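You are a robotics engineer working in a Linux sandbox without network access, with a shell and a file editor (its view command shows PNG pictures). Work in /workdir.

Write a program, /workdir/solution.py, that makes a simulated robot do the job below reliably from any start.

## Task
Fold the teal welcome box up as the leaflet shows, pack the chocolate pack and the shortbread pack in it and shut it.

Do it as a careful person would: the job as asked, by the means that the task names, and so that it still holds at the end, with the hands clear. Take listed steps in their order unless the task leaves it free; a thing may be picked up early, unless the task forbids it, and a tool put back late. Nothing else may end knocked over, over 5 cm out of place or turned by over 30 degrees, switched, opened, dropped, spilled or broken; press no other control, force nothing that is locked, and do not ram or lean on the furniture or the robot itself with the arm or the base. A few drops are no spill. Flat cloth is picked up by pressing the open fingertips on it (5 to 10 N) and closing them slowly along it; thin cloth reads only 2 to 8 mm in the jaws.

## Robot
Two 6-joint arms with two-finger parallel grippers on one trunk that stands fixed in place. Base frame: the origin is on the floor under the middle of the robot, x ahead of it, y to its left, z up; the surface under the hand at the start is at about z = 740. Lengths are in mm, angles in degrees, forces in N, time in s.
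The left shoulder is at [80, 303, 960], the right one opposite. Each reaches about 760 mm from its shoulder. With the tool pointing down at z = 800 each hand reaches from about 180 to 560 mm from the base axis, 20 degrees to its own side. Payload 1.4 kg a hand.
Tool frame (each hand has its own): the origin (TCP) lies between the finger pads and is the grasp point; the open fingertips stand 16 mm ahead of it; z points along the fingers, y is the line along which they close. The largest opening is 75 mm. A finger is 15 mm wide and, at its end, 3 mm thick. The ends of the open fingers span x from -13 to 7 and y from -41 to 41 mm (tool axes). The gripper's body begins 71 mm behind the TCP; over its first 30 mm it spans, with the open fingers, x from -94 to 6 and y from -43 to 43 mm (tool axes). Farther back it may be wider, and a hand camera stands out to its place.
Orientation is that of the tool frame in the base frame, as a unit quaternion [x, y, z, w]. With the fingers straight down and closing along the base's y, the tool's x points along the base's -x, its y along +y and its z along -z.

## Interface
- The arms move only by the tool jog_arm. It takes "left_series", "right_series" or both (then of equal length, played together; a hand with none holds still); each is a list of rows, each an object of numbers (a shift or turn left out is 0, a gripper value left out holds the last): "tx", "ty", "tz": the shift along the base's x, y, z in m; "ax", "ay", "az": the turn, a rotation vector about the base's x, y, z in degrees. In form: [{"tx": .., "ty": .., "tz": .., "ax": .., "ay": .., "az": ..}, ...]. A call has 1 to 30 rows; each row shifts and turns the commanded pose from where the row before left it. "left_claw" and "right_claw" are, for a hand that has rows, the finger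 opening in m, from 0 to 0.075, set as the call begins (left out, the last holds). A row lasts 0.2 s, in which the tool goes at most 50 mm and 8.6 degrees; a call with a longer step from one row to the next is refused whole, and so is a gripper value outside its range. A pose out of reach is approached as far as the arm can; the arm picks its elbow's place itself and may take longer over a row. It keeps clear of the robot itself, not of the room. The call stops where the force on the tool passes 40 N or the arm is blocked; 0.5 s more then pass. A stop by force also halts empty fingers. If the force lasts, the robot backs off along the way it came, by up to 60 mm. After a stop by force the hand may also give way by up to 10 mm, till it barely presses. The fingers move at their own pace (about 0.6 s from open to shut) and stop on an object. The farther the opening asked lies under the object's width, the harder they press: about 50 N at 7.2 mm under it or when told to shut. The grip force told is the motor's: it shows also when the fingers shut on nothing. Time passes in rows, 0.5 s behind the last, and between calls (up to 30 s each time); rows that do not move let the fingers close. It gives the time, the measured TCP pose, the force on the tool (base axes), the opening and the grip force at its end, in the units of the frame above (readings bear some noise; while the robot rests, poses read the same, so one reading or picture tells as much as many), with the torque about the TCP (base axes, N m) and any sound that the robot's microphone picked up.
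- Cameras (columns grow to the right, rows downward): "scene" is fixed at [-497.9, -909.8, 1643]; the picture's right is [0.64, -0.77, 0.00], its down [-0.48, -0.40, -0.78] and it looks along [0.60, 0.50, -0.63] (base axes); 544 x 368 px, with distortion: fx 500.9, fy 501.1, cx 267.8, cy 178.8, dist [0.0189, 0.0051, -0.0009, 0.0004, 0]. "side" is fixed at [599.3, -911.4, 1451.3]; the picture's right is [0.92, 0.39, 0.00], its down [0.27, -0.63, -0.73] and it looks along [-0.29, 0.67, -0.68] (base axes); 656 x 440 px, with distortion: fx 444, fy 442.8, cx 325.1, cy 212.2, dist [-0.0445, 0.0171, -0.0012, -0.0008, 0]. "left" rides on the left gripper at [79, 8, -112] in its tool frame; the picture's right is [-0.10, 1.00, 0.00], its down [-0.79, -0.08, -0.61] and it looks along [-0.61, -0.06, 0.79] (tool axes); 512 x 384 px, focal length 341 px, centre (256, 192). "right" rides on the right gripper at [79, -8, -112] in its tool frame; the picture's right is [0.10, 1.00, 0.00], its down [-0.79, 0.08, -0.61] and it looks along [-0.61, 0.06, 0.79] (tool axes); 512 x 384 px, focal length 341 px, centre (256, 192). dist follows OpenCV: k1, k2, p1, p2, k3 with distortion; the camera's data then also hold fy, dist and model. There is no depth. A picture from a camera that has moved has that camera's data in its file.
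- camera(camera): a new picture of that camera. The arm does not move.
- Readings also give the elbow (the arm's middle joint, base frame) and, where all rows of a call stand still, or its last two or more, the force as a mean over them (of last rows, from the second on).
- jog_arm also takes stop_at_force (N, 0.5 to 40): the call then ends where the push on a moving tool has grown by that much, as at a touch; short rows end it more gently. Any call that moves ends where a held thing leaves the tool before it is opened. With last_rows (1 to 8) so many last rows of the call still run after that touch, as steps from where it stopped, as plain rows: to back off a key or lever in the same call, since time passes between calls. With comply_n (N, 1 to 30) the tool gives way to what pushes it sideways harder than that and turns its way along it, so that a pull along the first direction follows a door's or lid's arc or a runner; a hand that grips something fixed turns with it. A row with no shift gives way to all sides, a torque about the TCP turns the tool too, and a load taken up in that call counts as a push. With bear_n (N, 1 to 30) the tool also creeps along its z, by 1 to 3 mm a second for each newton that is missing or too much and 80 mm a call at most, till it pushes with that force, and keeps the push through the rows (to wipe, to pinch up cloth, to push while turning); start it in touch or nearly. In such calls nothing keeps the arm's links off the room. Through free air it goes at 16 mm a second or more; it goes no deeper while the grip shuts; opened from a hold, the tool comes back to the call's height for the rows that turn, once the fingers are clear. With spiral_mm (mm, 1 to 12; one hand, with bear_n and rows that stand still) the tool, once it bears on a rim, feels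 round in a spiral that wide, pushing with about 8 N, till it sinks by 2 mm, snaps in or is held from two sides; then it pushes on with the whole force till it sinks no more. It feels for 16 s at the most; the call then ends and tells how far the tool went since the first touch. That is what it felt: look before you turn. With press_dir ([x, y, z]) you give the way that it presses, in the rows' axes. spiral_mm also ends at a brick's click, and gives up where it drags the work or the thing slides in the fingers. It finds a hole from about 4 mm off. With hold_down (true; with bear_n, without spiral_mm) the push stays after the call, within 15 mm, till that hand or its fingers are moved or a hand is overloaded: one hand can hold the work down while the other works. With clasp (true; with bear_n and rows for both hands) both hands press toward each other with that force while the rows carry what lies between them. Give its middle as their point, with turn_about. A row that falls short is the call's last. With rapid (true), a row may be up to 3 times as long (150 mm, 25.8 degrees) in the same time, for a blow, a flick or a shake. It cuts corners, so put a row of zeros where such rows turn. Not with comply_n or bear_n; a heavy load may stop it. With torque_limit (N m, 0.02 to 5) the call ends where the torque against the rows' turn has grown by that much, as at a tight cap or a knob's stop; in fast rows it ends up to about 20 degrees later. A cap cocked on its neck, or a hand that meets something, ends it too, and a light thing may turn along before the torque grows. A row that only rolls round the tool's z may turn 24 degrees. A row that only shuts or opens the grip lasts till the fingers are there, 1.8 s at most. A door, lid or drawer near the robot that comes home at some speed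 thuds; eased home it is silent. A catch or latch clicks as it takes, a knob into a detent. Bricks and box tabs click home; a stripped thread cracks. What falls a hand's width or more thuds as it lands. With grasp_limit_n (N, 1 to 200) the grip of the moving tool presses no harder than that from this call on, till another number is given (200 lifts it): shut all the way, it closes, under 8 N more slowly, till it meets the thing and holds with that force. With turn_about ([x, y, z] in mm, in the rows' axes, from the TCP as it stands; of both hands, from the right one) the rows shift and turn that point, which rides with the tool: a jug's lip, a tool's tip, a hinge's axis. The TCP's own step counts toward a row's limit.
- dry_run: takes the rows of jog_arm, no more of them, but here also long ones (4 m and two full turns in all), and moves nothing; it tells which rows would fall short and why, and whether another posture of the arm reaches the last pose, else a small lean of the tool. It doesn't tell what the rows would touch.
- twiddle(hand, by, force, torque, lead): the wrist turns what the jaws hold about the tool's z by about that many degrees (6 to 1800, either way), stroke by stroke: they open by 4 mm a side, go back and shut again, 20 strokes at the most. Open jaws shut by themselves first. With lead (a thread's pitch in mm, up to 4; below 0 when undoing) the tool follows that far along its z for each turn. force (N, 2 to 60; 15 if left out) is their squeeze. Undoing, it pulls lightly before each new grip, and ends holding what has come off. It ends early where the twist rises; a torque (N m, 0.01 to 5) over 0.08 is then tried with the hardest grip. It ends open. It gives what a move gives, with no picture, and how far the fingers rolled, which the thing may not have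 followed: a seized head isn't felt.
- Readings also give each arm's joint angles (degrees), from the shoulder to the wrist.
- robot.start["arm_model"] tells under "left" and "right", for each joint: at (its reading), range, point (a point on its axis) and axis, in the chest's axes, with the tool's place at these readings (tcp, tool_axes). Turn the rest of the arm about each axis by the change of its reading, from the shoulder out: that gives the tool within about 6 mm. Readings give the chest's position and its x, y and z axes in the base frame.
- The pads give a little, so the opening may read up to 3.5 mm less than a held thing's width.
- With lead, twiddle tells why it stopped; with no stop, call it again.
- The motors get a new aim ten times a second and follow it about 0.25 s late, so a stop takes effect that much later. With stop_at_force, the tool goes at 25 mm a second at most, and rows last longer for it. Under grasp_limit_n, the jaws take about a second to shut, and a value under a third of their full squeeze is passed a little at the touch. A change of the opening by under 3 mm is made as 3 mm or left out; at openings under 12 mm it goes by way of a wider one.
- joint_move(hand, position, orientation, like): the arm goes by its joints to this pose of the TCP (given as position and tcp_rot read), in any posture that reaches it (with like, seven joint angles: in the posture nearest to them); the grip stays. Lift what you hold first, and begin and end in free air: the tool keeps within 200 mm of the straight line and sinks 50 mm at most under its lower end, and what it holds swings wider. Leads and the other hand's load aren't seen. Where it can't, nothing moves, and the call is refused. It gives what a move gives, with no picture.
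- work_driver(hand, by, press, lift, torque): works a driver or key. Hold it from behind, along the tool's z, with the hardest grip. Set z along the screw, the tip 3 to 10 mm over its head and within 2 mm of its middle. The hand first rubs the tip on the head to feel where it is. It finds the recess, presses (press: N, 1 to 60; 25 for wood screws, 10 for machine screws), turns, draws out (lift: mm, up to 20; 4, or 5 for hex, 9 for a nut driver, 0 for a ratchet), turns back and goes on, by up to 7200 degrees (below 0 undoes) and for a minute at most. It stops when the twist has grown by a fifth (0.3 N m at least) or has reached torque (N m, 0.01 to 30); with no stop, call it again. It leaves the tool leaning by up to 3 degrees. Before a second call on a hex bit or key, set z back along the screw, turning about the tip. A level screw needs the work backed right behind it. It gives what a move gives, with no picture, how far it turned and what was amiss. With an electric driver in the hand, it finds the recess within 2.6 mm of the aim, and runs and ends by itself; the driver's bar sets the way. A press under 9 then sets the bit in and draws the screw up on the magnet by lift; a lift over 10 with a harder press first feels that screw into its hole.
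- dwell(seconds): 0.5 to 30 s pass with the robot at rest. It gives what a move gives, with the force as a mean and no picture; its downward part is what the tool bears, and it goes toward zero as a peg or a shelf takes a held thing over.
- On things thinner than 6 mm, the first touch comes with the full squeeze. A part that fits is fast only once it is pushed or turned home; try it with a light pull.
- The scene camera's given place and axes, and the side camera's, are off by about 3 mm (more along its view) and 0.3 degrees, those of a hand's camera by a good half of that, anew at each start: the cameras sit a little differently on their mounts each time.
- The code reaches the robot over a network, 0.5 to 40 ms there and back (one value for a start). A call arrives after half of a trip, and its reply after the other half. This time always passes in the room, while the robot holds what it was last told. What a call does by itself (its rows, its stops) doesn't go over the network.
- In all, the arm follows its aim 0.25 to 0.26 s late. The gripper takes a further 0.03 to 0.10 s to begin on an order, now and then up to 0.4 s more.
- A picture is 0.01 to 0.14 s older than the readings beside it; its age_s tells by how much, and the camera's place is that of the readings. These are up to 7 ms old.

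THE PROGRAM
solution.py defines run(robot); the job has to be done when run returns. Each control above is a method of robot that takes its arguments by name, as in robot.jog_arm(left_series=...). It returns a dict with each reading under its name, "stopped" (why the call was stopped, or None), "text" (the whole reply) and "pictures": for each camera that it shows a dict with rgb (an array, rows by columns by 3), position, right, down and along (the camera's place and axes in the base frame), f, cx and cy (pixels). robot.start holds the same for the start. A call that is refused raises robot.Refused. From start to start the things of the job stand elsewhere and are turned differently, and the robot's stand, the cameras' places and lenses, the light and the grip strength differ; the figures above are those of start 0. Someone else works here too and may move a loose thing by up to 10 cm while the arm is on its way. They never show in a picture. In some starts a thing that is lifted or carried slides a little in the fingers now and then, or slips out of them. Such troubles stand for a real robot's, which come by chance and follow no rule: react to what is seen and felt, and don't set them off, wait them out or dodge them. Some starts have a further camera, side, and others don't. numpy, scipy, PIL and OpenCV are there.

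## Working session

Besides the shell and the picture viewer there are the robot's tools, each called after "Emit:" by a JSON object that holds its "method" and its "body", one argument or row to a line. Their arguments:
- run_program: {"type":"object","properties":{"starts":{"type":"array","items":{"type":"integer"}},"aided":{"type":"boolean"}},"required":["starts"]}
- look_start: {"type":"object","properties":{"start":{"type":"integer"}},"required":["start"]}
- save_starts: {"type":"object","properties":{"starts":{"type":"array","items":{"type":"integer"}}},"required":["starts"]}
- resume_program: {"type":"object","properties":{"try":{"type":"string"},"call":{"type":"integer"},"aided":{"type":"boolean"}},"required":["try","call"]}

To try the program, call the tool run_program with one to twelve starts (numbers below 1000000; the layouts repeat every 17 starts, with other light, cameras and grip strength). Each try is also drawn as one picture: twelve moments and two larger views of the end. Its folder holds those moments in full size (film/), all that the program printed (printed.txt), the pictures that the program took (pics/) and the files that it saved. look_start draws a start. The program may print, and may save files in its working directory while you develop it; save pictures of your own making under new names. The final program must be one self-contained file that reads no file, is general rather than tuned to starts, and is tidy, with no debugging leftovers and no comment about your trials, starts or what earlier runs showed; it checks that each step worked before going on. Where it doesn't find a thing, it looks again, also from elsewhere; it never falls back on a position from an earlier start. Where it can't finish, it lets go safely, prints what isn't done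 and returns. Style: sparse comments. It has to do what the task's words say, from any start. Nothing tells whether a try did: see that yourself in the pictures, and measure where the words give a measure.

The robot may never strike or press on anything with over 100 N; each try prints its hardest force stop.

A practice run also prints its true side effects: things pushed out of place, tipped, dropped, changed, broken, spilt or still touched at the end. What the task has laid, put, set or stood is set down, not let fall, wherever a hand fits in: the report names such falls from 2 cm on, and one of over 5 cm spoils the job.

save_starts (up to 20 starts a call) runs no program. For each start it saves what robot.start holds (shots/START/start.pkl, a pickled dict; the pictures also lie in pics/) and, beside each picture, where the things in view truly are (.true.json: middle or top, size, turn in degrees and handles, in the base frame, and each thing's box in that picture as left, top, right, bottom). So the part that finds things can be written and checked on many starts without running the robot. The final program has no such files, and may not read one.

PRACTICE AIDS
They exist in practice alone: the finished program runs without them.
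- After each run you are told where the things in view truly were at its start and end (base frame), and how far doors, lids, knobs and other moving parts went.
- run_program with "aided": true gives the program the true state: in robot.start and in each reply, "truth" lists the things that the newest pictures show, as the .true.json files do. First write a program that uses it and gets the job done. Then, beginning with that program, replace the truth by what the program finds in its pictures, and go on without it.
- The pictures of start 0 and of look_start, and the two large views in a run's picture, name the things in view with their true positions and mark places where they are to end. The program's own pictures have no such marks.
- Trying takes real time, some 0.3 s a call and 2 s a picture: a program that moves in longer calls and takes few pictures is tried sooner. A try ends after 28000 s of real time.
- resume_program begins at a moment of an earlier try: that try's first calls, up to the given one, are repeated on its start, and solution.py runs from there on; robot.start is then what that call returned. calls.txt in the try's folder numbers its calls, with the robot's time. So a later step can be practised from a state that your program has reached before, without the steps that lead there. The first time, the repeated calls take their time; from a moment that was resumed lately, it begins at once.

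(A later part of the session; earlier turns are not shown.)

```bash
cd /workdir/dev; cat folds.py
```

```text
from job import *

# ---------------------------------------------------------------- moves

LENGTH = {'side': 49.2, 'front': 49.2, 'inner': 48.1, 'top': 54.8, 'flap': 40.8, 'wing': 40.8, 'front ear': 60.7, 'back ear': 56.7}
PLACES = {'side': (0, -35, 35), 'inner': (0, -15, 15), 'top': (0, -15, 15), 'flap': (0, -40, 40), 'wing': (222, 205, 240)}

INWARD, BACK = 5, 14
FRONT = ['front', 'top', 'inner']


def kind(name):
    return name.strip('+-')


def carried_by(name):
    return [n for n, moved in zip(NAMES, MOVED_BY[:, CREASES.index(name)]) if moved]


def sets_to(angle):
    """Where a crease comes to rest after it has been held at an angle."""
    return max(0.65 * (angle - 11), 0)


def lowest_corner(R, ys):
    corners = np.array([(x, y, 16.0) for x in (-5, 6) for y in ys])
    return corners[(corners @ R[2]).argmin()]


def give(cell, hand, pose, push):
    """How far the arm yields to a push."""
    q = ik(hand, *pose)[0]
    return np.linalg.norm(jacobian(hand, q)[:3] @ cell.arms[hand].strain(q, push / 10)) * 10


def wrapped(angle, period=2 * np.pi):
    return (angle + period / 2) % period - period / 2


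class Hold:
    """Shut fingers pressing on a point; given a path of points, they take what they press on along it."""

    def __init__(self, cell, force, hand, path, turn, lean, spin):
        self.hand, self.push, self.options = hand, -force * UP, (hand, turn, lean, spin)
        ahead = bearing(hand, np.mean(path, 0))
        self.R = leaning(ahead + turn, lean, ahead + spin)
        self.tip = lowest_corner(self.R, (-3, 3))
        self.path = np.array(path) - self.R @ self.tip
        self.p = self.path[0]
        self.cost = give(cell, hand, (self.p, self.R), self.push) / 300

    def outline(self):
        return [(p, self.R, 0, self.push) for p in self.path[::4]] + [(self.p + 60 * UP, self.R, 0, 0 * UP)]

    def stance(self):
        return [(self.p, self.R)]


class Crease:
    """A panel's crease in the room, at one place along it."""

    def __init__(self, state, name, shift):
        parent, at, axis, _ = PANELS[name]
        R, t = panel_frame(state, parent)
        self.length = LENGTH.get(kind(name))
        self.origin = R @ [*np.add(at, np.abs(axis) * shift), 0] + t
        self.axis, self.normal = R @ [*axis, 0], R[:, 2]
        self.out = np.cross(self.normal, self.axis)

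    def along(self, angle):
        return self.out * np.cos(angle * RAD) + self.normal * np.sin(angle * RAD)


class Pinch(Crease):
    """One fingertip stands on the lying card behind a crease, while the other takes the panel's edge up and over."""
    push = -20 * UP

    def __init__(self, cell, name, rest, back, top, hand, flip, lean, shift):
        super().__init__(cell.belief.state, name, shift)
        self.hand, self.flip, self.rest, self.back, self.top = hand, flip, rest, back, top
        self.options = (hand, flip, lean, shift, top, round(back))
        self.reach = self.length * np.cos(rest * RAD)
        self.rise = self.length * np.sin(self.rest * RAD) + 25
        self.wide = 75 if rest > 50 else self.reach + back + 3
        self.R = frame(-UP + np.tan(lean * RAD) * self.axis, -flip * self.out)
        self.corner = lowest_corner(self.R, [0])[0]
        self.foot = self.origin - back * self.out + HALF * UP
        self.cost = (abs(shift - PLACES[kind(name)][0]) / 1000 + abs(lean) / 200 - top / 60 +
                     give(cell, hand, self.pose(top, 50), self.push) / 350)

    def tip(self, width, outer=False):
        return np.array([self.corner, self.flip * (-width / 2 if outer else width / 2 + 3), 16])

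    def tips(self, arm):
        p, R = arm.pose()
        return np.array([self.tip(arm.width, outer) for outer in (False, True)]) @ R.T + p

    def pose(self, roll, width, height=0.0):
        R = rot(self.axis * roll * RAD) @ self.R
        return self.foot + height * UP - R @ self.tip(width), R

    def edgewise(self, roll, width, gap, height):
        """The outer fingertip on the table at the panel's edge."""
        R = rot(self.axis * roll * RAD) @ self.R
        return self.origin + (self.reach + gap) * self.out + (height - HALF) * UP - R @ self.tip(width, True), R

    def holding(self, angle):
        """The roll and the opening at which the outer finger holds the panel at an angle."""
        roll = np.clip(angle - 80, 0, self.top)
        tilt = (angle - roll) * RAD
        if tilt < np.pi / 2:
            return roll, self.back * np.cos(roll * RAD) + self.length * np.cos(tilt) - 3
        return roll, (self.back * np.sin(angle * RAD) + HALF * (1 + np.cos(angle * RAD))) / np.sin(tilt) - 3

    def outline(self):
        return [(*self.pose(roll, width, height), width, self.push * (height == 0))
                for roll, width, height in ((0, self.wide, self.rise), (-3, self.wide, 0), (self.top, self.wide, 0),
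                                            (self.top, self.wide - 15 if self.rest < 50 else 12, 0))]


class Grip:
    """A panel held by its faces and taken through shapes of the box. A stage is a shape (degrees by crease, or a place),
    a lift in N that leads the hand on the way there, and the seconds for which the shape is held."""
    opening, thickness, squeeze = 30, 3.0, 0

    def __init__(self, cell, name, hand, flip, lean, shift, radius, stages, cost, held=None):
        self.name, self.hand, self.stages, self.cost, self.options = name, hand, stages, cost, (hand, flip, lean, shift, stages[1][0])
        if name == 'front':
            self.opening, self.thickness, self.squeeze = 36, 9.7, 3
        at, axis = (np.array([*part, 0.0]) for part in PANELS[name][1:3])
        out = np.cross(UP, axis)
        self.R = frame(-out * np.cos(lean * RAD) + axis * np.sin(lean * RAD), flip * UP)
        self.tip = np.array([6.0 if self.R[:, 0] @ out < 0 else -5.0, 0, 16])
        self.p = at + np.abs(axis) * shift + radius * out + (self.thickness / 2 - HALF) * UP - self.R @ self.tip
        self.states, self.held = [cell.belief.state], held or len(stages)
        for shape, _, _ in stages:
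            self.states.append(shaped(self.states[-1], shape))
        del self.states[0]

    def pose(self, state, back=0.0):
        R, t = panel_frame(state, self.name)
        return R @ (self.p - back * self.R[:, 2]) + t, R @ self.R

    def steps(self, k, degrees=6.0):
        a, b = self.states[k - 1:k + 1]
        far = np.linalg.norm(self.pose(a)[0] - self.pose(b)[0]) / 2.5
        return np.linspace(a, b, int(max(np.abs(b - a)[2:].max() / RAD, far) / degrees) + 2)[1:]

    def approach(self):
        return [self.pose(self.states[0], back) for back in (45, 0)]

    def outline(self, shared=False):
        states = [state for k in range(1, self.held if shared else len(self.states)) for state in self.steps(k, 36)]
        return [(*pose, self.opening, 0 * UP) for pose in self.approach()] + [(*self.pose(state), 3, 0 * UP) for state in states] + [
            (*self.pose(self.states[-1], 45), 30, 0 * UP)] * (not shared or self.held == len(self.states))


class Prop(Grip):
    """A grip on a standing wall that steadies the box, and can tip it so that its lying panels come off the table."""

    def __init__(self, cell, name, tilt, force, hand, flip, lean, shift):
        super().__init__(cell, name, hand, flip, lean, shift, 24, [({}, 0, 0), (tilt, 0, 0), ({'pitch': 0, 'roll': 0}, 0, 0)],
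                         abs(lean) / 200 + abs(shift) / 500)
        self.force = force

    def bearing(self, state):
        """Flat on the table, the box is pressed down: by the push near the wall, and by a lean of the wall beyond it."""
        if state[-2:].any():
            return (*self.pose(np.r_[self.states[0][:-2], state[-2:]]), 0 * UP)
        return (*self.pose(shaped(self.states[0], {'front': 94})), -self.force * UP)

    def stance(self):
        return [self.pose(state) for state in self.states[:2]]


class Scoop(Grip, Crease):
    """A grip on a panel that lies low: one finger goes behind its edge, and it rights itself between the closing fingers."""
    opening = 66

    def __init__(self, cell, name, rest, hand, flip, lean, shift, stages, cost, held=None):
        Crease.__init__(self, shaped(cell.belief.state, stages[0][0]), name, shift)
        self.rest, self.low = rest, stages[0][0][name]
        room = self.edge(rest)[2] - TABLE - 3 * self.along(self.low + 90)[2] - 1
        self.depth = min(room / max(self.along(self.low)[2], 0.1), 0.42 * self.length, 18)
        self.gap = np.clip(room - self.depth, 8, 15)
        super().__init__(cell, name, hand, flip, lean, shift, self.length - self.depth, stages, cost, held)

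    def edge(self, angle):
        return self.origin + self.along(angle) * self.length - self.along(angle + 90) * HALF

    def behind(self, angle, width, depth, gap=0.0):
        R = self.pose(self.states[0])[1]
        return self.edge(angle) - depth * self.along(self.low) + (width / 2 - gap) * self.along(self.low + 90) - R @ self.tip, R

    def approach(self):
        return [self.behind(self.rest, self.opening, depth, self.gap) for depth in (-25, -4, self.depth + 1)]


# ---------------------------------------------------------------- folding


class Folder(Cell):
    def wait(self, seconds):
        self.take(self.robot.dwell(seconds=seconds))

    def presses(self, hand, paths, force, leans=(20, 40)):
        return self.choose([Hold(self, force, hand, path, turn, lean, spin) for path in paths
                            for turn in (-60, -30, 0, 30, 60) for lean in leans for spin in (90, 180, 270)], ())

    def weights(self, hand, spots, force):
        """Ways to hold the card down at one of these spots."""
        return self.presses(hand, [[self.spot(x, y, 2 * HALF)] for x, y in spots], force)

    def props(self, hand, names, force, **tilt):
        return [prop for name in names for prop in self.choose(
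            [Prop(self, name, tilt, force, hand, flip, lean, shift) for flip in (1, -1) for lean in range(-45, 46, 15) for shift in (-30, 0, 30)],
            FRONT if name == 'front' else [name])]

    def match(self, moves, skip, holds=None, room=20):
        """The best move, the hold of the other hand that goes with it, and how well they fit."""
        moves = self.choose(moves(), skip)[:14]
        if not moves or holds is None:
            return (moves[0], None, moves[0].fit) if moves else (None, None, 0.0)
        holds, best, merit = holds(), (None, None, 0.0), -np.inf
        for move in moves:
            space = self.beside(move)
            for hold in holds:
                if min(move.fit, hold.fit) - move.cost - hold.cost > merit:
                    fit = min(move.fit, hold.fit, *((space.gaps(space.arm.solve(*pose)[0], 0)[1] - room) / 25 for pose in hold.stance()))
                    if fit > 0 and fit - move.cost - hold.cost > merit:
                        best, merit = (move, hold, fit), fit - move.cost - hold.cost
        return best

    def plan(self, purpose, moves, skip, holds=None, room=20, stay=False):
        """Choose a move and set the other hand to its hold, or out of the way. The box is moved where nothing fits."""
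        move, hold, fit = self.match(moves, skip, holds, room)
        if move is None and not stay:
            here, fits = self.belief.place.copy(), []
            places = self.places(here)[1:25]
            for place in places:
                self.belief.place[:] = place
                fits.append(self.match(moves, skip, holds, room)[2])
                if fits[-1] > 0.3:
                    break
            self.belief.place[:] = here
            self.note('arranged', None, np.round(fits, 2))
            if any(fits):
                self.shift(places[np.argmax(fits)])
                move, hold, fit = self.match(moves, skip, holds, room)
        if move is None:
            raise Trouble(f'no hand can {purpose}')
        self.note(purpose, None, move.options, hold and hold.options, round(fit, 2))
        self.park(move.hand if hold else OTHER[move.hand])
        if hold:
            self.hold(hold)
        return move, hold

    def places(self, wish):
        """Places to which the box can be slid, those nearest to the wish first."""
        here = self.belief.place
        local = box_cloud(np.zeros(3), self.belief.angles)[::3]
        things = cKDTree(np.vstack([self.fixtures] + [surface(pack.corners(), 6) for pack in self.loose().values()]))

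        def gap(place):
            return min(things.query(local @ rz(place[2]).T + [*place[:2], 0], distance_upper_bound=30)[0].min(), 30)
        steps = [np.array([x, y, turn]) for x in range(-60, 61, 20) for y in range(-60, 61, 30) for turn in range(-30, 31, 10)]
        places, least = [], min(gap(here) - 6, 6)
        for step in sorted(steps, key=lambda step: np.linalg.norm(step / [20, 30, 10])):
            way = np.r_[wish[:2] - here[:2], wrapped(wish[2] - here[2])] + step * [1, 1, RAD]
            base = OUTLINES[0] @ rz((here + way)[2]).T
            if (here + way)[0] + base[:, 0].min() > self.rim[0] - 5 and gap(here + way) > 12 and all(gap(here + way * t) > least for t in (0.2, 0.4, 0.6, 0.8)):
                places.append(here + way)
                if len(places) == 25:
                    break
        return places

    def loose(self):
        """The packs that are not in the box."""
        return {name: pack for name, pack in self.packs.items() if np.abs(self.in_box(pack.centre)[:2]).max() > 80}

    def bring(self, x, y, yaw):
        """Slide the box as near to a place as there is room."""
        for _ in range(4):
            places = self.places(np.array([x, y, yaw * RAD]))
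            if not places:
                raise Trouble('there is no room for the box')
            if (np.abs(places[0] - self.belief.place) < [9, 18, 5 * RAD]).all():
                return
            self.shift(places[0])

    def shift(self, place):
        """Slide the box by a wall that stands, or else under both hands."""
        walls = ['front'] if self.belief.angle('inner') > 70 else [name for name in ('side+', 'side-') if self.belief.angle(name) > 65]
        if not walls:
            return self.drag(place)
        self.locate(self.work('move the box', lambda: [
            Grip(self, name, hand, flip, lean, shift, 25, [({}, 0, 0), ({'place': place}, 0, 0)], abs(lean) / 200 + abs(shift) / 300)
            for name in walls for hand in SIGN for flip in (1, -1) for lean in range(-45, 46, 15) for shift in (-30, 0, 30)], NAMES, stay=True))

    def drag(self, place):
        here = self.belief.place.copy()
        for share in (1, 0.5, 0.25):
            places = np.linspace(here, here + share * (place - here), 9)
            lefts, rights = (self.presses(hand, [[rz(at[2]) @ [0, y, 0] + [*at[:2], TABLE + 2 * HALF] for at in places] for y in ys], 7, (10, 25, 40))[:12]
                             for hand, ys in (('left', (-106, -50)), ('right', (200, 106))))
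            for pair in sorted(((a, b) for a in lefts for b in rights), key=lambda pair: sum(hold.cost - hold.fit for hold in pair)):
                postures = [[self.arms[hold.hand].solve(p, hold.R)[0] for p in hold.path[::4]] for hold in pair]
                if all(self.space('left', (), [(b, 0)]).gaps(a, 0)[1] > 25 for a, b in zip(*postures)):
                    self.note('drag', None, share, pair[0].options, pair[1].options, round(pair[0].fit, 2), round(pair[1].fit, 2))
                    self.park('right')
                    self.slide(pair)
                    self.belief.place[:] = places[-1]
                    self.belief.loosen(6, 3)
                    self.park('right')
                    return self.locate('left')
        raise Trouble('the hands cannot slide the box')

    def slide(self, holds):
        """Press on something and take it along the holds' paths."""
        for hold in holds:
            self.hold(hold)
        starts = [self.arms[hold.hand].pose()[0] for hold in holds]
        ways = [hold.path[-1] - hold.p for hold in holds]
        forces = {hold.hand: hold.push - 0.35 * hold.push[2] * way / (np.linalg.norm(way) + 5) for hold, way in zip(holds, ways)}
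        steps = np.linspace(0, 8, int(np.abs(ways).max() / 10) + 3)
        self.follow({hold.hand: [(np.array([np.interp(t, range(9), part) for part in hold.path.T]), hold.R) for t in steps] for hold in holds}, force=forces)
        extra = np.zeros((len(holds), 3))
        for _ in range(4):
            short = (np.add(starts, ways) - [self.arms[hold.hand].pose()[0] for hold in holds]) * [1, 1, 0]
            self.note(' short', None, *short[:, :2])
            if np.abs(short).max() < 4:
                break
            extra += np.clip(short, -20, 20)
            self.follow({hold.hand: [(hold.path[-1] + more, hold.R)] * 2 for hold, more in zip(holds, extra)}, force=forces)
        for hold in holds:
            hold.p = np.r_[self.arms[hold.hand].pose()[0][:2], hold.p[2]]
        self.follow({hold.hand: [(hold.p, hold.R, hold.push)] * 2 for hold in holds})
        for hold in holds:
            self.unhold(hold)

    def hold(self, hold):
        hand = hold.hand
        if isinstance(hold, Prop):
            if not self.seize(hold):
                self.release(hold, hold.states[0])
                raise Trouble(f'the {hold.name} was missed')
            self.follow({hand: [hold.bearing(state) for state in hold.steps(1, 3)]}, rest=2)
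            self.belief.tilt = hold.states[1][-2:]
            self.note('tipped', hand, np.degrees(rotvec(self.arms[hand].pose()[1] @ hold.pose(hold.states[0])[1].T)))
            return
        self.travel(hand, hold.p + 30 * UP, hold.R, 0)
        self.go(hand, hold.p - UP, hold.R, 8)
        self.follow({hand: [(hold.p - UP, hold.R, share * hold.push) for share in (0.25, 0.5, 0.75, 1)]}, point=hold.tip)

    def unhold(self, hold):
        if isinstance(hold, Prop):
            flat, tilt = hold.states[0], self.belief.tilt
            self.follow({hold.hand: [hold.pose(np.r_[flat[:-2], tilt * share]) for share in np.linspace(1, 0, 6 if tilt.any() else 2)]})
            self.belief.tilt = np.zeros(2)
            return self.release(hold, flat)
        self.follow({hold.hand: [(hold.p, hold.R, share * hold.push) for share in (0.6, 0.3, 0)] +
                     [(hold.p + height * UP, hold.R) for height in (10, 25, 45, 60)]}, point=hold.tip)

    def pinch_for(self, name, rest, back):
        def pinches():
            options = [Pinch(self, name, rest, back, top, hand, flip, lean, shift) for hand in SIGN for flip in (1, -1)
                       for top in (24, 30, 36) for lean in (-35, -25, -12, 12, 25, 35) for shift in PLACES[kind(name)]]
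            return [pinch for pinch in options if (pinch.foot + (pinch.wide if rest < 50 else 0) * pinch.out)[0] > self.rim[0] + 4]
        return self.plan(f'bend the {name}', pinches, carried_by(name))[0]

    def stand(self, pinch, rolls, width, claw=None, share=1.0, rest=0):
        """Roll and open the hand about its standing fingertip."""
        self.follow({pinch.hand: [pinch.pose(roll, width, -1) for roll in rolls]}, claw and {pinch.hand: claw},
                    {pinch.hand: share * pinch.push}, rest, pinch.tip(width))

    def anchor(self, pinch):
        hand, width = pinch.hand, pinch.wide
        self.travel(hand, *pinch.outline()[0][:3])
        self.land(hand, *pinch.pose(2, width), pinch.tip(width), care=np.outer(pinch.out, pinch.out))
        self.stand(pinch, [2], width, share=0.5)
        self.stand(pinch, [2], width)
        if self.arms[hand].force[2] < 19:
            pinch.push = pinch.push * min(21 / max(self.arms[hand].force[2], 1), 1.35)
            self.stand(pinch, [2], width)

    def leave(self, pinch, roll, width):
        hand, now = pinch.hand, self.arms[pinch.hand].width
        for w in np.linspace(now, width, int((width - now) / 14) + 2)[1:]:
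            self.stand(pinch, [roll], w, w, 0.6)
        self.stand(pinch, [roll], width, share=0.25)
        self.follow({hand: [pinch.pose(roll * (1 - k / 8), width, 12 * k) for k in range(1, 7)]})

    def pry(self, name):
        """Pinch a lying panel between its edge and its crease, and roll it up till it keeps a bend."""
        pinch = self.pinch_for(name, max(self.belief.angle(name), 0), BACK)
        hand, arm, claw = pinch.hand, self.arms[pinch.hand], pinch.wide
        self.travel(hand, *pinch.edgewise(-7, claw, 6, pinch.rise), claw)
        self.land(hand, *pinch.edgewise(-7, claw, 6, 0), pinch.tip(claw, True), care=np.outer(pinch.out, pinch.out))
        self.note(' down', pinch)
        for roll, share, load in ((-6, 0, 0.2), (-5, 0.3, 0.5), (-4, 0.55, 0.8), (-4, 0.7, 1), (-4, 0.85, 1), (-4, 0.85, 1), (-3, 1, 1), (-2, 1, 1), (-2, 1, 1)):
            point = pinch.tip(claw, True) + share * (pinch.tip(claw) - pinch.tip(claw, True))
            if share < 1 and arm.grip > 9:
                continue
            self.follow({hand: [pinch.edgewise(roll, claw, 0, -1)] * 2}, force={hand: load * pinch.push - INWARD * pinch.out}, rest=0, point=point)
            if arm.grip < 9 and share > 0.6:
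                claw -= 3.1
                self.grip(hand, claw, 1)
            self.note(f' load {share}', pinch)
            if arm.grip > 9 and share == 1:
                break
        pinch.foot = pinch.foot + pinch.out * ((pinch.tips(arm)[0] - pinch.foot) @ pinch.out)
        width, back = arm.width, (pinch.origin - pinch.foot) @ pinch.out
        for rolls in ((2, 6, 10, 14, 17), (20, 23, 26), (29, 31), (34, 36)):
            claw -= 3.1 * (arm.grip < 9)
            self.follow({hand: [pinch.pose(roll, width, -1) for roll in rolls]}, {hand: claw}, {hand: pinch.push - INWARD * pinch.out}, 0, pinch.tip(width))
            roll = rolls[-1]
            self.note(f' roll {roll:.0f}', pinch, round(back))
            if arm.grip < 1:
                break
        self.wait(6 if arm.grip > 1 else 0.5)
        self.note(' held', pinch)
        pinch.foot = pinch.foot + pinch.out * ((pinch.tips(arm)[0] - pinch.foot) @ pinch.out)
        self.leave(pinch, roll, claw + 14)
        self.belief.expect(name, sets_to(pinch.rest + roll), 10)
        return self.check(hand, name)

    def seize(self, grip):
        hand, (first, *others) = grip.hand, grip.approach()
        self.travel(hand, *first, grip.opening)
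        for pose in others:
            self.go(hand, *pose, 7)
        if isinstance(grip, Scoop):
            width = min(grip.depth * np.tan((grip.low - grip.rest) * RAD) + 18, 56) if grip.rest < grip.low else 30
            self.follow({hand: [grip.behind(grip.rest, width, grip.depth + 1, 3)]}, {hand: width})
            self.follow({hand: [grip.behind(a, 3, grip.depth + 2) for a in np.linspace(grip.rest, grip.low, 3)]}, {hand: 0}, rest=2)
        else:
            self.grip(hand, grip.squeeze, 2)
        self.note('shut', hand, self.arms[hand].grip)
        return 0.4 * grip.thickness < self.arms[hand].width < grip.thickness + 2.5

    def release(self, grip, state):
        self.grip(grip.hand, self.arms[grip.hand].width + 28)
        self.go(grip.hand, *grip.pose(state, 45), 12)

    def work(self, purpose, grips, skip, holds=None, stay=False):
        """Carry out the best of the grips, with the other hand in one of the holds."""
        grip, hold = self.plan(purpose, grips, skip, holds, stay=stay)
        hand, state = grip.hand, grip.states[0]
        for k, (shape, lift, seconds) in list(enumerate(grip.stages))[1:] if self.seize(grip) else ():
            if k == grip.held:
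                self.unhold(hold)
                self.park(hold.hand)
                hold = None
            lead = next(iter(shape)) if lift else 'base'
            paths = {hand: [(*grip.pose(state), lift * panel_frame(state, lead)[0][:, 2]) for state in grip.steps(k)]}
            if isinstance(hold, Prop) and (grip.states[k] != state)[-2:].any():
                paths[hold.hand] = [hold.bearing(state) for state in grip.steps(k)]
            self.follow(paths)
            state = grip.states[k]
            self.belief.tilt = state[-2:]
            self.note(f'stage {k}', hand)
            if seconds:
                self.wait(seconds)
        self.release(grip, state)
        if hold:
            if self.belief.tilt.any():
                self.go(hand, *grip.pose(state, 80), 15)
            self.unhold(hold)
        if state is not grip.states[0]:
            self.belief.assume(state)
        return hand

    def turn_up(self, name):
        """Take a side by its faces and hold it over till the crease has set."""
        rest = self.belief.angle(name)
        hand = self.work(f'take hold of the {name}', lambda: [
            Scoop(self, name, rest, hand, flip, lean, shift, [({name: low}, 0, 0), ({name: high}, 0, 9), ({name: sets_to(high) + 4}, 0, 0)],
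                  0.03 * bool(shift) + abs(lean) / 200 + (low - high) / 60)
            for hand in SIGN for flip in (1, -1) for low in (65, 72, 80) for high in (110, 120, 130, 140)
            for lean in range(-45, 46, 15) for shift in PLACES[kind(name)]], carried_by(name))
        return self.check(hand, name)

    def press_over(self, name, goal, back):
        """Close the fingers on a standing panel till it lies over at an angle, and hold it there till the crease has set."""
        rest = self.belief.angle(name)
        pinch = self.pinch_for(name, rest, back)
        self.anchor(pinch)
        arm, claw = self.arms[pinch.hand], pinch.wide
        for angle in np.r_[rest, np.linspace(90, goal + 8, 7)]:
            roll, width = pinch.holding(angle)
            claw = min(width, claw - 3.1)
            self.stand(pinch, [roll], claw)
            self.grip(pinch.hand, claw, 1)
            if angle > goal - 5:
                self.note(f' over {angle:.0f}', pinch)
            if angle > goal - 15 and arm.grip > 3:
                break
        self.wait(10)
        self.leave(pinch, roll, 70)
        self.belief.expect(name, sets_to(goal), 10)
        return self.check(pinch.hand, name)

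    def crease(self, name, goal, back):
        """The next step in working a panel up from the table and over toward the goal angle."""
        angle = self.belief.angle(name)
        if angle < 18:
            self.pry(name)
        elif angle < 48:
            self.turn_up(name)
        else:
            self.press_over(name, goal, back)
```

```bash
cd /workdir/dev; cat arm.py job.py
```

```text
from kin import *
from functools import lru_cache

# ---------------------------------------------------------------- arms

RAD = np.pi / 180
UP = np.array([0, 0, 1.0])
# Calibration: joint zeros, base shift, base tilt, sag, backlash, link lengths, camera shift and turn.
CAL_MEAN = np.r_[np.zeros(11), np.array([0.05, 0, 0.5, 0.5]) * RAD, np.full(6, -0.1 * RAD), np.zeros(10)]
CAL_SD = np.r_[np.array([2, 1.5, 1.5, 3.5, 3.5, 3.5]) * RAD, 10, 10, 10, 0.5 * RAD, 0.5 * RAD,
               np.array([0.12, 0.12, 0.6, 0.6]) * RAD, np.full(6, 0.08 * RAD), 1.5, 1.5, 1.5, 1.5,
               1.2, 1.2, 1.2, np.full(3, 0.2 * RAD)]
STIFF = np.array([80, 80, 80, 10, 10, 10.0])
# How far each joint trails its command: by friction, by friction under load, at rest, and by sag under load.
TRAIL_MEAN = np.array([[0.45, 1.55, 0.9, 1.15, 1.2, 0.8], [0, 0.3, 0, 0, 0, 0], [0, -0.2, 0.3, -0.15, 0, 0], [0] * 6]).T * RAD
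TRAIL_SD = np.array([[0.15, 0.3, 0.25, 0.3, 0.3, 0.25], [0.01, 0.2, 0.05, 0.1, 0.05, 0.05],
                     [0.05, 0.5, 0.6, 0.3, 0.1, 0.1], [0.01, 0.3, 0.2, 0.3, 0.15, 0.15]]).T * RAD
LOAD_MID, LOAD_SPAN = np.array([0, 7.5, 4.6, 0.3, 0, 0]), np.array([1, 4, 1, 0.6, 0.4, 0.4])


JITTER = np.array([0.08, 0.1, 0.2, 0.12, 0.1, 0.1]) * RAD
JOINT_SETS = [np.array([k >> j & 1 for j in range(6)], bool) for k in range(1, 64)]


def gravity(hand, q):
    return joint_loads(hand, tuple(q))


@lru_cache(8)
def joint_loads(hand, q):
    o, axes, _, R = chain(hand, q)
    centres = np.array([(o[1] + o[2]) / 2, (o[2] + o[3]) / 2, (o[3] + o[4]) / 2,
                        o[4] + 20 * R[:, 2], o[4] + 75 * R[:, 2]])
    weight = np.array([14.4, 9.6, 4.6, 3.9, 6.9]) / 1000
    lever = [weight[max(j - 1, 0):] @ (centres[max(j - 1, 0):] - o[j]) for j in range(6)]
    return np.array([a[1] * m[0] - a[0] * m[1] for a, m in zip(axes, lever)])


def jacobian(hand, q, point=(0, 0, 0)):
    o, axes, p, R = chain(hand, q)
    return np.vstack([np.cross(axes, p + R @ point - o).T, axes.T])


def real_fk(hand, q, cal, way=0.0):
    """The true tool pose at the motor readings q, the joints having last moved in the sense of way."""
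    load = gravity(hand, q)
    q = q + cal[:6] + cal[15:21] * way
    q[1:5] += cal[11:15] * load[1:5]
    R = rx(cal[9]) @ ry(cal[10]) @ rz(q[0])
    p = np.array([60, 300 * SIGN[hand], 960]) + cal[6:9] + 20 * R[:, 0]
    R = R @ ry(q[1])
    p = p + (264 + cal[21]) * R[:, 2]
    R = R @ ry(q[2])
    p = p + R @ [245 + cal[22], 0, 60]
    R = R @ ry(q[3])
    p = p + (74 + cal[23]) * R[:, 0]
    R = R @ rz(q[4]) @ rx(q[5])
    return p + R @ [166.3 + cal[24], 0, -44], R @ TOOL0


def finger_points(width, side):
    """Convex pieces of one finger, in the tool frame."""
    levels = [(16, -5, 3), (0, -20, 6.5), (-40, -57, 20), (-58, -94, 27), (-72, -94, 27)]
    rings = [[(x, side * (width / 2 + y), z) for x in (6.5, x0) for y in (0, thick)] for z, x0, thick in levels]
    return [np.array(a + b, float) for a, b in zip(rings, rings[1:])]


def cuboid(lo, hi):
    return np.array([(x, y, z) for x in (lo[0], hi[0]) for y in (lo[1], hi[1]) for z in (lo[2], hi[2])], float)


def hand_pieces(width):
    half = max(45, width / 2 + 27)
    return finger_points(width, 1) + finger_points(width, -1) + [
        cuboid((-94, -half, -101), (7, half, -60)), cuboid((-80, -32, -200), (-13, 32, -101)),
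        cuboid((-15, -14, -131), (75, 14, -117)), cuboid((72, -24, -142), (106, 24, -106))]


def arm_links(hand, q):
    """The ends of the links and of the wrist's motor, all about 42 mm in radius."""
    o, axes, _, _ = chain(hand, q)
    knee = o[2] + rz(q[0]) @ ry(q[1] + q[2]) @ [55, 0, 58]
    return np.array([(o[1], o[2]), (o[2], knee), (knee, o[3]), (o[3], o[4]), (o[4], o[4] + 76 * axes[4])])


def arm_spine(hand, q):
    return np.vstack([np.linspace(a, b, int(np.linalg.norm(b - a) / 36) + 2)[1:] for a, b in arm_links(hand, q)])


class Arm:
    def __init__(self, hand, start):
        self.hand = hand
        self.cal = CAL_MEAN.copy()
        self.trail, self.trail_var = TRAIL_MEAN.copy(), np.array([np.diag(sd ** 2) for sd in TRAIL_SD])
        self.cmd = read_pose(start, hand)
        self.synced = True
        self.read(start)
        self.aim, self.push = self.q.copy(), np.zeros(6)
        p, R = self.cmd
        cam = start['pictures'][hand]
        self.mount = (R.T @ (cam['position'] - p), R.T @ camera_axes(cam))

    def read(self, reply):
        self.q = ik(self.hand, *read_pose(reply, self.hand))[0]
        self.width, self.grip = reply[self.hand + '_width'], reply[self.hand + '_grip_force']
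        self.force = np.array(reply[self.hand + '_wrist_force'])
        self.behind = ik(self.hand, *self.cmd)[0] - self.q
        lag, sag = self.band(self.q)
        self.way = np.clip((self.behind - sag) / (0.3 * lag), -1, 1)

    def band(self, q):
        """Half the width and the middle of the band of commands that leave each joint standing at q."""
        load = (gravity(self.hand, q) - LOAD_MID) / LOAD_SPAN
        return self.trail[:, 0] + self.trail[:, 1] * load, self.trail[:, 2] + self.trail[:, 3] * load

    def learn(self, moved):
        """Refine the bands after a free move that ended with these joint steps."""
        load = (gravity(self.hand, self.q) - LOAD_MID) / LOAD_SPAN
        for j in np.flatnonzero(np.abs(moved) > 0.7 * RAD):
            h = np.array([self.push[j], self.push[j] * load[j], 1, load[j]])
            gain = self.trail_var[j] @ h / (h @ self.trail_var[j] @ h + (0.25 * RAD) ** 2)
            self.trail[j] += gain * np.clip(self.behind[j] - h @ self.trail[j], -RAD, RAD)
            self.trail_var[j] += np.diag([1, 0, 4, 0]) * (0.02 * RAD) ** 2 - np.outer(gain, h @ self.trail_var[j])

    def pose(self):
        return real_fk(self.hand, self.q, self.cal, self.way)

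    def camera(self, cal):
        p, R = real_fk(self.hand, self.q, cal, self.way)
        return p + R @ (self.mount[0] + cal[25:28]), R @ rot(cal[28:31]) @ self.mount[1]

    def solve(self, p, R):
        """Motor angles that bring the true tool to this pose, and their margin."""
        pn, Rn = np.array(p, float), R
        for _ in range(4):
            q = ik(self.hand, pn, Rn)[0]
            pt, Rt = real_fk(self.hand, q, self.cal)
            pn, Rn = pn + p - pt, R @ Rt.T @ Rn
        return ik(self.hand, pn, Rn)

    def strain(self, q, force, point=(0, 0, 16)):
        """How far the joints' commands must lead for a push, kept short of what counts as a blocked arm."""
        lead = jacobian(self.hand, q, point)[:3].T @ force / 1000 / STIFF
        return lead * min(1, 112 / (np.linalg.norm(jacobian(self.hand, q)[:3] @ lead) + 1e-9))

    def command(self, q, force=None, point=(0, 0, 16)):
        """The command that leads the joints to q against their friction, with a push of the tool's point on top."""
        self.push = np.clip(self.push + (q - self.aim) / (0.08 * RAD), -1, 1)
        self.aim = q
        strain = np.zeros(6)
        if force is not None:
            strain = self.strain(q, force, point)
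            if force[2] < -2:
                self.push[1] = 1
        lag, sag = self.band(q)
        return np.clip(q + strain + lag * self.push + sag, Q_LO + 0.02, Q_HI - 0.02)

    def row(self, q):
        p, R = fk(self.hand, q)
        step = np.r_[(p - self.cmd[0]) / 1000, np.degrees(rotvec(R @ self.cmd[1].T))]
        self.cmd = (p, R)
        return step


def claw_value(width):
    return float(np.clip(width, 0, 75)) / 1000


def camera_axes(cam):
    return Rot.from_matrix(np.c_[cam['right'], cam['down'], cam['along']]).as_matrix()


def between(a, b, t):
    return a[0] + (np.asarray(b[0], float) - a[0]) * t, rot(rotvec(b[1] @ a[1].T) * t) @ a[1]


def line(a, b, step=25.0, turn=5.0):
    """Poses from a (left out) to b, at most step mm and turn degrees apart."""
    n = max(np.linalg.norm(np.subtract(b[0], a[0])) / step, np.linalg.norm(rotvec(b[1] @ a[1].T)) / RAD / turn, 1)
    n = int(np.ceil(n))
    return [between(a, b, (k + 1) / n) for k in range(n)]


class Trouble(Exception):
    pass


class Rig:
    """Both arms, moved by true tool poses."""

    def __init__(self, robot):
        self.robot = robot
        self.arms = {h: Arm(h, robot.start) for h in SIGN}
        self.heard = ''

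    def take(self, reply):
        for arm in self.arms.values():
            if arm.hand + '_position' in reply:
                arm.read(reply)
            if reply.get('stopped'):
                arm.synced = False
        self.heard += ' '.join(s for s in reply['text'].split('\n') if 'heard' in s)
        if reply.get('stopped'):
            raise Trouble(reply['stopped'].split(';')[0])
        return reply

    def sync(self, arm):
        p, R = fk(arm.hand, arm.q)
        arm.cmd, arm.synced = (p, R), True
        arm.aim, arm.push = arm.q.copy(), np.zeros(6)
        self.take(self.robot.joint_move(hand=arm.hand, position=p.tolist(),
                                        orientation=Rot.from_matrix(R).as_quat().tolist()))

    def play(self, commands, claws=None, rest=1, **options):
        """Send joint commands, a list for each hand; those of two hands are played together."""
        n = max(len(c) for c in commands.values())
        steps = {h: [] for h in commands}
        for k in range(n):
            new = {h: self.arms[h].row(c[min(k, len(c) - 1)]) for h, c in commands.items()}
            parts = int(np.ceil(max(max(np.linalg.norm(s[:3]) / 0.048, np.linalg.norm(s[3:]) / 8.4, 1e-9)
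                                    for s in new.values())))
            for h, s in new.items():
                steps[h] += [s / parts] * parts
        for h in steps:
            steps[h] += [np.zeros(6)] * rest
        for k in range(0, len(next(iter(steps.values()))), 30):
            args = {h + '_series': [dict(zip(('tx', 'ty', 'tz', 'ax', 'ay', 'az'), map(float, s))) for s in rows[k:k + 30]]
                    for h, rows in steps.items()}
            args.update({h + '_claw': claw_value(w) for h, w in (claws or {}).items()})
            reply = self.take(self.robot.jog_arm(**args, **options))
            if 'out of reach' in reply['text']:
                for h in commands:
                    self.arms[h].synced = False
                return False
        return True

    def follow(self, paths, claws=None, force=None, rest=1, point=(0, 0, 16), **options):
        """Lead the hands through true poses, one each row."""
        commands = {}
        for h, path in paths.items():
            arm = self.arms[h]
            if not arm.synced:
                self.sync(arm)
            commands[h] = [arm.command(arm.solve(*pose[:2])[0], pose[2] if len(pose) > 2 else (force or {}).get(h), point)
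                           for pose in path]
        return self.play(commands, claws, rest, **options)

    def target(self, hand):
        arm = self.arms[hand]
        return real_fk(hand, arm.aim if arm.synced else arm.q, arm.cal)

    def go(self, hand, p, R, step=25.0, turn=5.0, claw=None, force=None, rest=1, **options):
        return self.follow({hand: line(self.target(hand), (p, R), step, turn)}, None if claw is None else {hand: claw},
                           {hand: force}, rest, **options)

    def grip(self, hand, width, rows=3, **options):
        return self.take(self.robot.jog_arm(**{hand + '_series': [{'tx': 0.0}] * rows, hand + '_claw': claw_value(width)}, **options))

    def land(self, hand, p, R, point, rise=12.0, within=1.8, care=np.diag([1.0, 1, 0])):
        """Set a point of the hand down, and again with a correction while the readings put it beside its place."""
        shift = np.zeros(3)
        for k in range(5):
            self.go(hand, p + shift + rise * UP, R, 12, rest=0)
            self.go(hand, p + shift - 3 * UP, R, 5)
            at, axes = self.arms[hand].pose()
            error = care @ (p + R @ point - at - axes @ point)
            if np.linalg.norm(error) < within + 0.3 * k:
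                break
            shift += 0.85 * error
        return error

    def settle(self, hand, p, R, within=1.0, tries=5, point=(0, 0, 16), lever=25):
        """Bring a point of a free hand to its place by the readings, with the joints that answer best."""
        arm = self.arms[hand]
        goal = p + R @ point
        for k in range(tries + 1):
            at, axes = arm.pose()
            error = np.r_[goal - at - axes @ point, lever * rotvec(R @ axes.T)]
            if np.linalg.norm(error) < within or k == tries:
                return np.linalg.norm(error)
            J = jacobian(hand, arm.q, point) * np.repeat([1, lever], 3)[:, None]
            lag, sag = arm.band(arm.q)
            taut = (arm.behind - sag) / lag
            reach = np.linalg.norm(J[:3], axis=0)
            best = (np.inf, None)
            for use in JOINT_SETS:
                step = np.zeros(6)
                step[use] = np.linalg.solve(J[:, use].T @ J[:, use] + 100 * np.eye(use.sum()), J[:, use].T @ error)
                doubt = JITTER * reach * np.where(taut * np.sign(step) > 0.6, 1, 1.6) * use
                cost = ((J @ step - error) ** 2).sum() + (doubt ** 2).sum()
                best = min(best, (cost, step), key=lambda b: b[0])
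            step, now = best[1], arm.q + arm.behind
            fresh = arm.q + step + sag + 0.9 * lag * np.sign(step)
            nudge = np.where(taut * np.sign(step) > 0.8, now + step, fresh)
            arm.aim, arm.push = arm.q + step, np.where(step != 0, np.sign(step), np.clip(taut, -1, 1))
            self.play({hand: [np.where(step != 0, nudge, now)]})
from plan import *


class Cell(Rig):
    """The robot with what it knows of the table."""

    def __init__(self, robot):
        super().__init__(robot)
        self.packs, self.fixtures, self.rim = {}, NOTHING, None
        self.belief = Belief(self.arms, self.packs)
        self.random = np.random.default_rng(0)

    def spot(self, x, y, z=0.0):
        """A point of the box's frame (z over the table) in the room."""
        place = self.belief.place
        return rz(place[2]) @ [x, y, z] + [place[0], place[1], TABLE]

    def way(self, x, y, z=0.0):
        return rz(self.belief.place[2]) @ [x, y, z]

    def in_box(self, p):
        return (p - self.spot(0, 0)) @ rz(self.belief.place[2])

    def space(self, hand, skip=None, postures=None):
        """The room for a hand. Work on the panels in skip leaves these out, and lets the fingertips brush what they hang on."""
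        frames = [panel_frame(self.belief.state, name) for name in NAMES]
        clouds = {name: cloud @ R.T + t for name, cloud, (R, t) in zip(NAMES, PANEL_CLOUDS, frames)}
        brushed = clouds.pop(PANELS[skip[0]][0], NOTHING) if skip else NOTHING
        things = np.vstack([cloud for name, cloud in clouds.items() if name not in (skip or ())] +
                           [surface(pack.corners(), 6) for pack in self.packs.values()] + [NOTHING])
        other = self.arms[OTHER[hand]]
        return Space(self.arms[hand], other, postures or [(other.q, other.width)],
                     things if skip is None else things[things[:, 2] > TABLE + 8], brushed, self.fixtures)

    def beside(self, move):
        """The room for the other hand during a move."""
        arm = self.arms[move.hand]
        return self.space(OTHER[move.hand], (), [(arm.solve(*pose[:2])[0], pose[2]) for pose in move.outline(True)])

    def choose(self, moves, skip):
        """The moves that fit while the other hand is parked, best first. A move has a hand, an outline of poses and a cost."""
        spaces = {hand: self.space(hand, skip, [(ik(OTHER[hand], *HOME[OTHER[hand]])[0], 75)]) for hand in SIGN}
        for move in moves:
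            move.fit = spaces[move.hand].rate(move.outline())
        return sorted((move for move in moves if move.fit > 0), key=lambda move: move.cost - move.fit)

    def route(self, hand, goal, width, space=None, room=25.0):
        """Joint rows from here to the goal angles that keep clear of everything, or None."""
        arm, space = self.arms[hand], space or self.space(hand)
        start = arm.aim if arm.synced else arm.q
        width = max(width, arm.width)
        ends = [np.array(space.gaps(q, width)) for q in (start, goal)]

        def raised(q, by):
            p, R = fk(hand, q)
            inward = unit([60 - p[0], 300 * SIGN[hand] - p[1], 0])
            for lean, back in ((0, 0), (10, 0), (20, 0), (20, 40), (30, 80)):
                up, margin = ik(hand, p + by * UP + back * inward, rot(np.cross(UP, inward) * lean * RAD) @ R)
                if margin > 0.05:
                    return up
            return q

        def clear(rows):
            tips = np.array([fk(hand, q)[0] for q in [start] + rows])
            gone = np.r_[0, np.cumsum(np.linalg.norm(np.diff(tips, axis=0), axis=1))][1:]
            for q, s in zip(rows, gone):
                need = np.minimum(room, np.minimum(ends[0] + 0.25 * s, ends[1] + 0.25 * (gone[-1] - s)) - 3)
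                if (np.array(space.gaps(q, width)) < need).any():
                    return False
            return True
        home = ik(hand, *HOME[hand])[0]
        for first, last, via in ((0, 0, []), (0, 60, []), (60, 0, []), (60, 60, []), (120, 120, []), (200, 200, []),
                                 (60, 60, [home]), (140, 140, [home]), (220, 220, [home])):
            stops = [start] + ([raised(start, first)] if first else []) + via + ([raised(goal, last)] if last else []) + [goal]
            if clear([q for a, b in zip(stops, stops[1:]) for q in joint_line(hand, a, b, 20, 5)]):
                return [q for a, b in zip(stops, stops[1:]) for q in joint_line(hand, a, b)]
        return None

    def travel(self, hand, p, R, width=None, room=25.0):
        arm = self.arms[hand]
        if not arm.synced:
            self.sync(arm)
        goal, margin = arm.solve(p, R)
        rows = self.route(hand, goal, arm.width if width is None else width, room=room) if margin > 0.02 else None
        if rows is None:
            raise Trouble(f'the {hand} hand has no free way to {np.round(p)}')
        self.run_rows(hand, rows, width)

    def run_rows(self, hand, rows, width=None):
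        arm = self.arms[hand]
        rows = rows[:-1] + [rows[-1] + 0.3 * (([arm.aim] + rows)[-2] - rows[-1]), rows[-1]]
        moved = rows[-1] - ([arm.aim] * 3 + rows)[-4]
        if self.play({hand: [arm.command(q) for q in rows]}, None if width is None else {hand: width}):
            arm.learn(moved * (moved * arm.push > 0) * (np.abs(arm.push) == 1))

    def picture(self, name):
        return self.robot.camera(camera=name)['pictures'][name]

    def look(self, name, *sweep):
        return self.belief.update(name, self.picture(name), *sweep)[1] > SURE

    def worth(self, hand, q):
        """How much a picture from these joint angles would tell."""
        belief, arm = self.belief, self.arms[hand]
        blank = dict(rgb=np.zeros((384, 512, 3), np.uint8), f=340.6, cx=256, cy=192)
        kept, arm.q = arm.q, q
        view = belief.view(hand, blank)
        A = belief.sensitivity(hand, blank)
        arm.q = kept
        uv, _, J, _ = visible_edges(view, belief.place, belief.angles)
        J = J[view.inside(uv, 100, 15)]
        H = J.T @ J
        noise = np.diag(np.r_[np.full(3, 0.6), np.full(3, 0.12 * RAD), np.zeros(len(H) - 6)] ** 2)
        H = H @ np.linalg.inv(np.eye(len(H)) + noise @ H)
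        return np.linalg.slogdet(np.eye(len(H)) + A @ belief.P @ A.T @ H)[1] * min(1, len(J) / 60)

    def vantage(self, hand, centre, spread, distances, worth, sight=(-0.42, 0, 0.9), tries=24):
        """Take the hand's camera to the best of some places from which it sees a point."""
        arm, space = self.arms[hand], self.space(hand)
        if not arm.synced:
            self.sync(arm)
        unsure = np.sqrt(np.trace(self.belief.P[self.belief.SLOT[hand], self.belief.SLOT[hand]][3:6, 3:6])) > 4 * RAD
        options = []
        for _ in range(800):
            aim = centre + np.r_[self.random.uniform(-spread, spread, 2), 0]
            ahead = bearing(hand, aim)
            R = leaning(ahead + self.random.uniform(-90, 90), self.random.uniform(-10, 40), ahead + 180 + self.random.uniform(-95, 95))
            way = R @ unit(sight)
            p = aim - way * self.random.uniform(*distances) - R @ arm.mount[0]
            q, margin = ik(hand, p, R)
            if margin > 0.15 and way[2] < -0.5 and abs(p[1]) < 540 and min(space.gaps(q, 75)) > (60 if unsure else 35):
                options.append((worth(q, way) - 0.7 * np.abs(q - arm.q).max(), len(options), q))
                if len(options) == tries:
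                    break
        for _, _, q in sorted(options, reverse=True)[:6]:
            rows = self.route(hand, q, 75, space, 45 if unsure else 25)
            if rows:
                self.run_rows(hand, rows, 75)
                return True
        return False

    def survey(self, hand, at=None, spread=110.0, sweep=()):
        """Look at the box from where the hand's camera learns most about it."""
        return (self.vantage(hand, self.spot(0, 30) if at is None else at, spread, (210, 360), lambda q, way: self.worth(hand, q))
                and self.look(hand, *sweep))

    def peer(self, hand, at, distance, sight=(-0.42, 0, 0.9)):
        """A steep view of a point on the table, or None."""
        if self.vantage(hand, np.r_[at[:2], TABLE], 8, (distance, distance + 70), lambda q, way: -20 * way[2], sight):
            return self.belief.view(hand, self.picture(hand))
        return None

    def locate(self, hand):
        for tries in range(6):
            if self.survey(hand):
                return
            self.belief.loosen(5, 2, 2 * tries)
            if tries % 2:
                self.look('scene')
        raise Trouble('the box is not to be seen where it was')

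    def check(self, hand, name, spread=10.0):
        """See where a crease has come to rest."""
        self.belief.expect(name, self.belief.angle(name), spread)
        self.belief.loosen(6, 2)
        k, scores = NAMES.index(name), np.zeros(len(SWEEP))
        for tries in range(5):
            R, t = (part[k] for part in panel_frames(self.belief.place, self.belief.angles))
            seen = self.survey(hand, (R @ OUTLINES[k].mean(0) + t) * [1, 1, 0] + TABLE * UP, 45 + 15 * tries, (name, scores))
            lead = scores.max() - scores[np.abs(SWEEP - SWEEP[scores.argmax()]) > 12].max()
            if seen and lead > 16 - 4 * tries and self.belief.doubt(name) < 2 + tries:
                return self.belief.angle(name)
            self.belief.expect(name, self.belief.angle(name), spread)
            if not seen:
                self.belief.loosen(creases=6)
        raise Trouble(f'the {name} is not to be seen')

    def park(self, hand):
        if np.linalg.norm(self.arms[hand].pose()[0] - HOME[hand][0]) > 40:
            self.travel(hand, *HOME[hand])


def bearing(hand, p):
    return np.degrees(np.arctan2(p[1] - 300 * SIGN[hand], p[0] - 60))


OTHER = {'left': 'right', 'right': 'left'}
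HOME = {h: (np.array([290, 400 * s, 990.0]), leaning(20 * s, 15, 180 + 20 * s)) for h, s in SIGN.items()}
```

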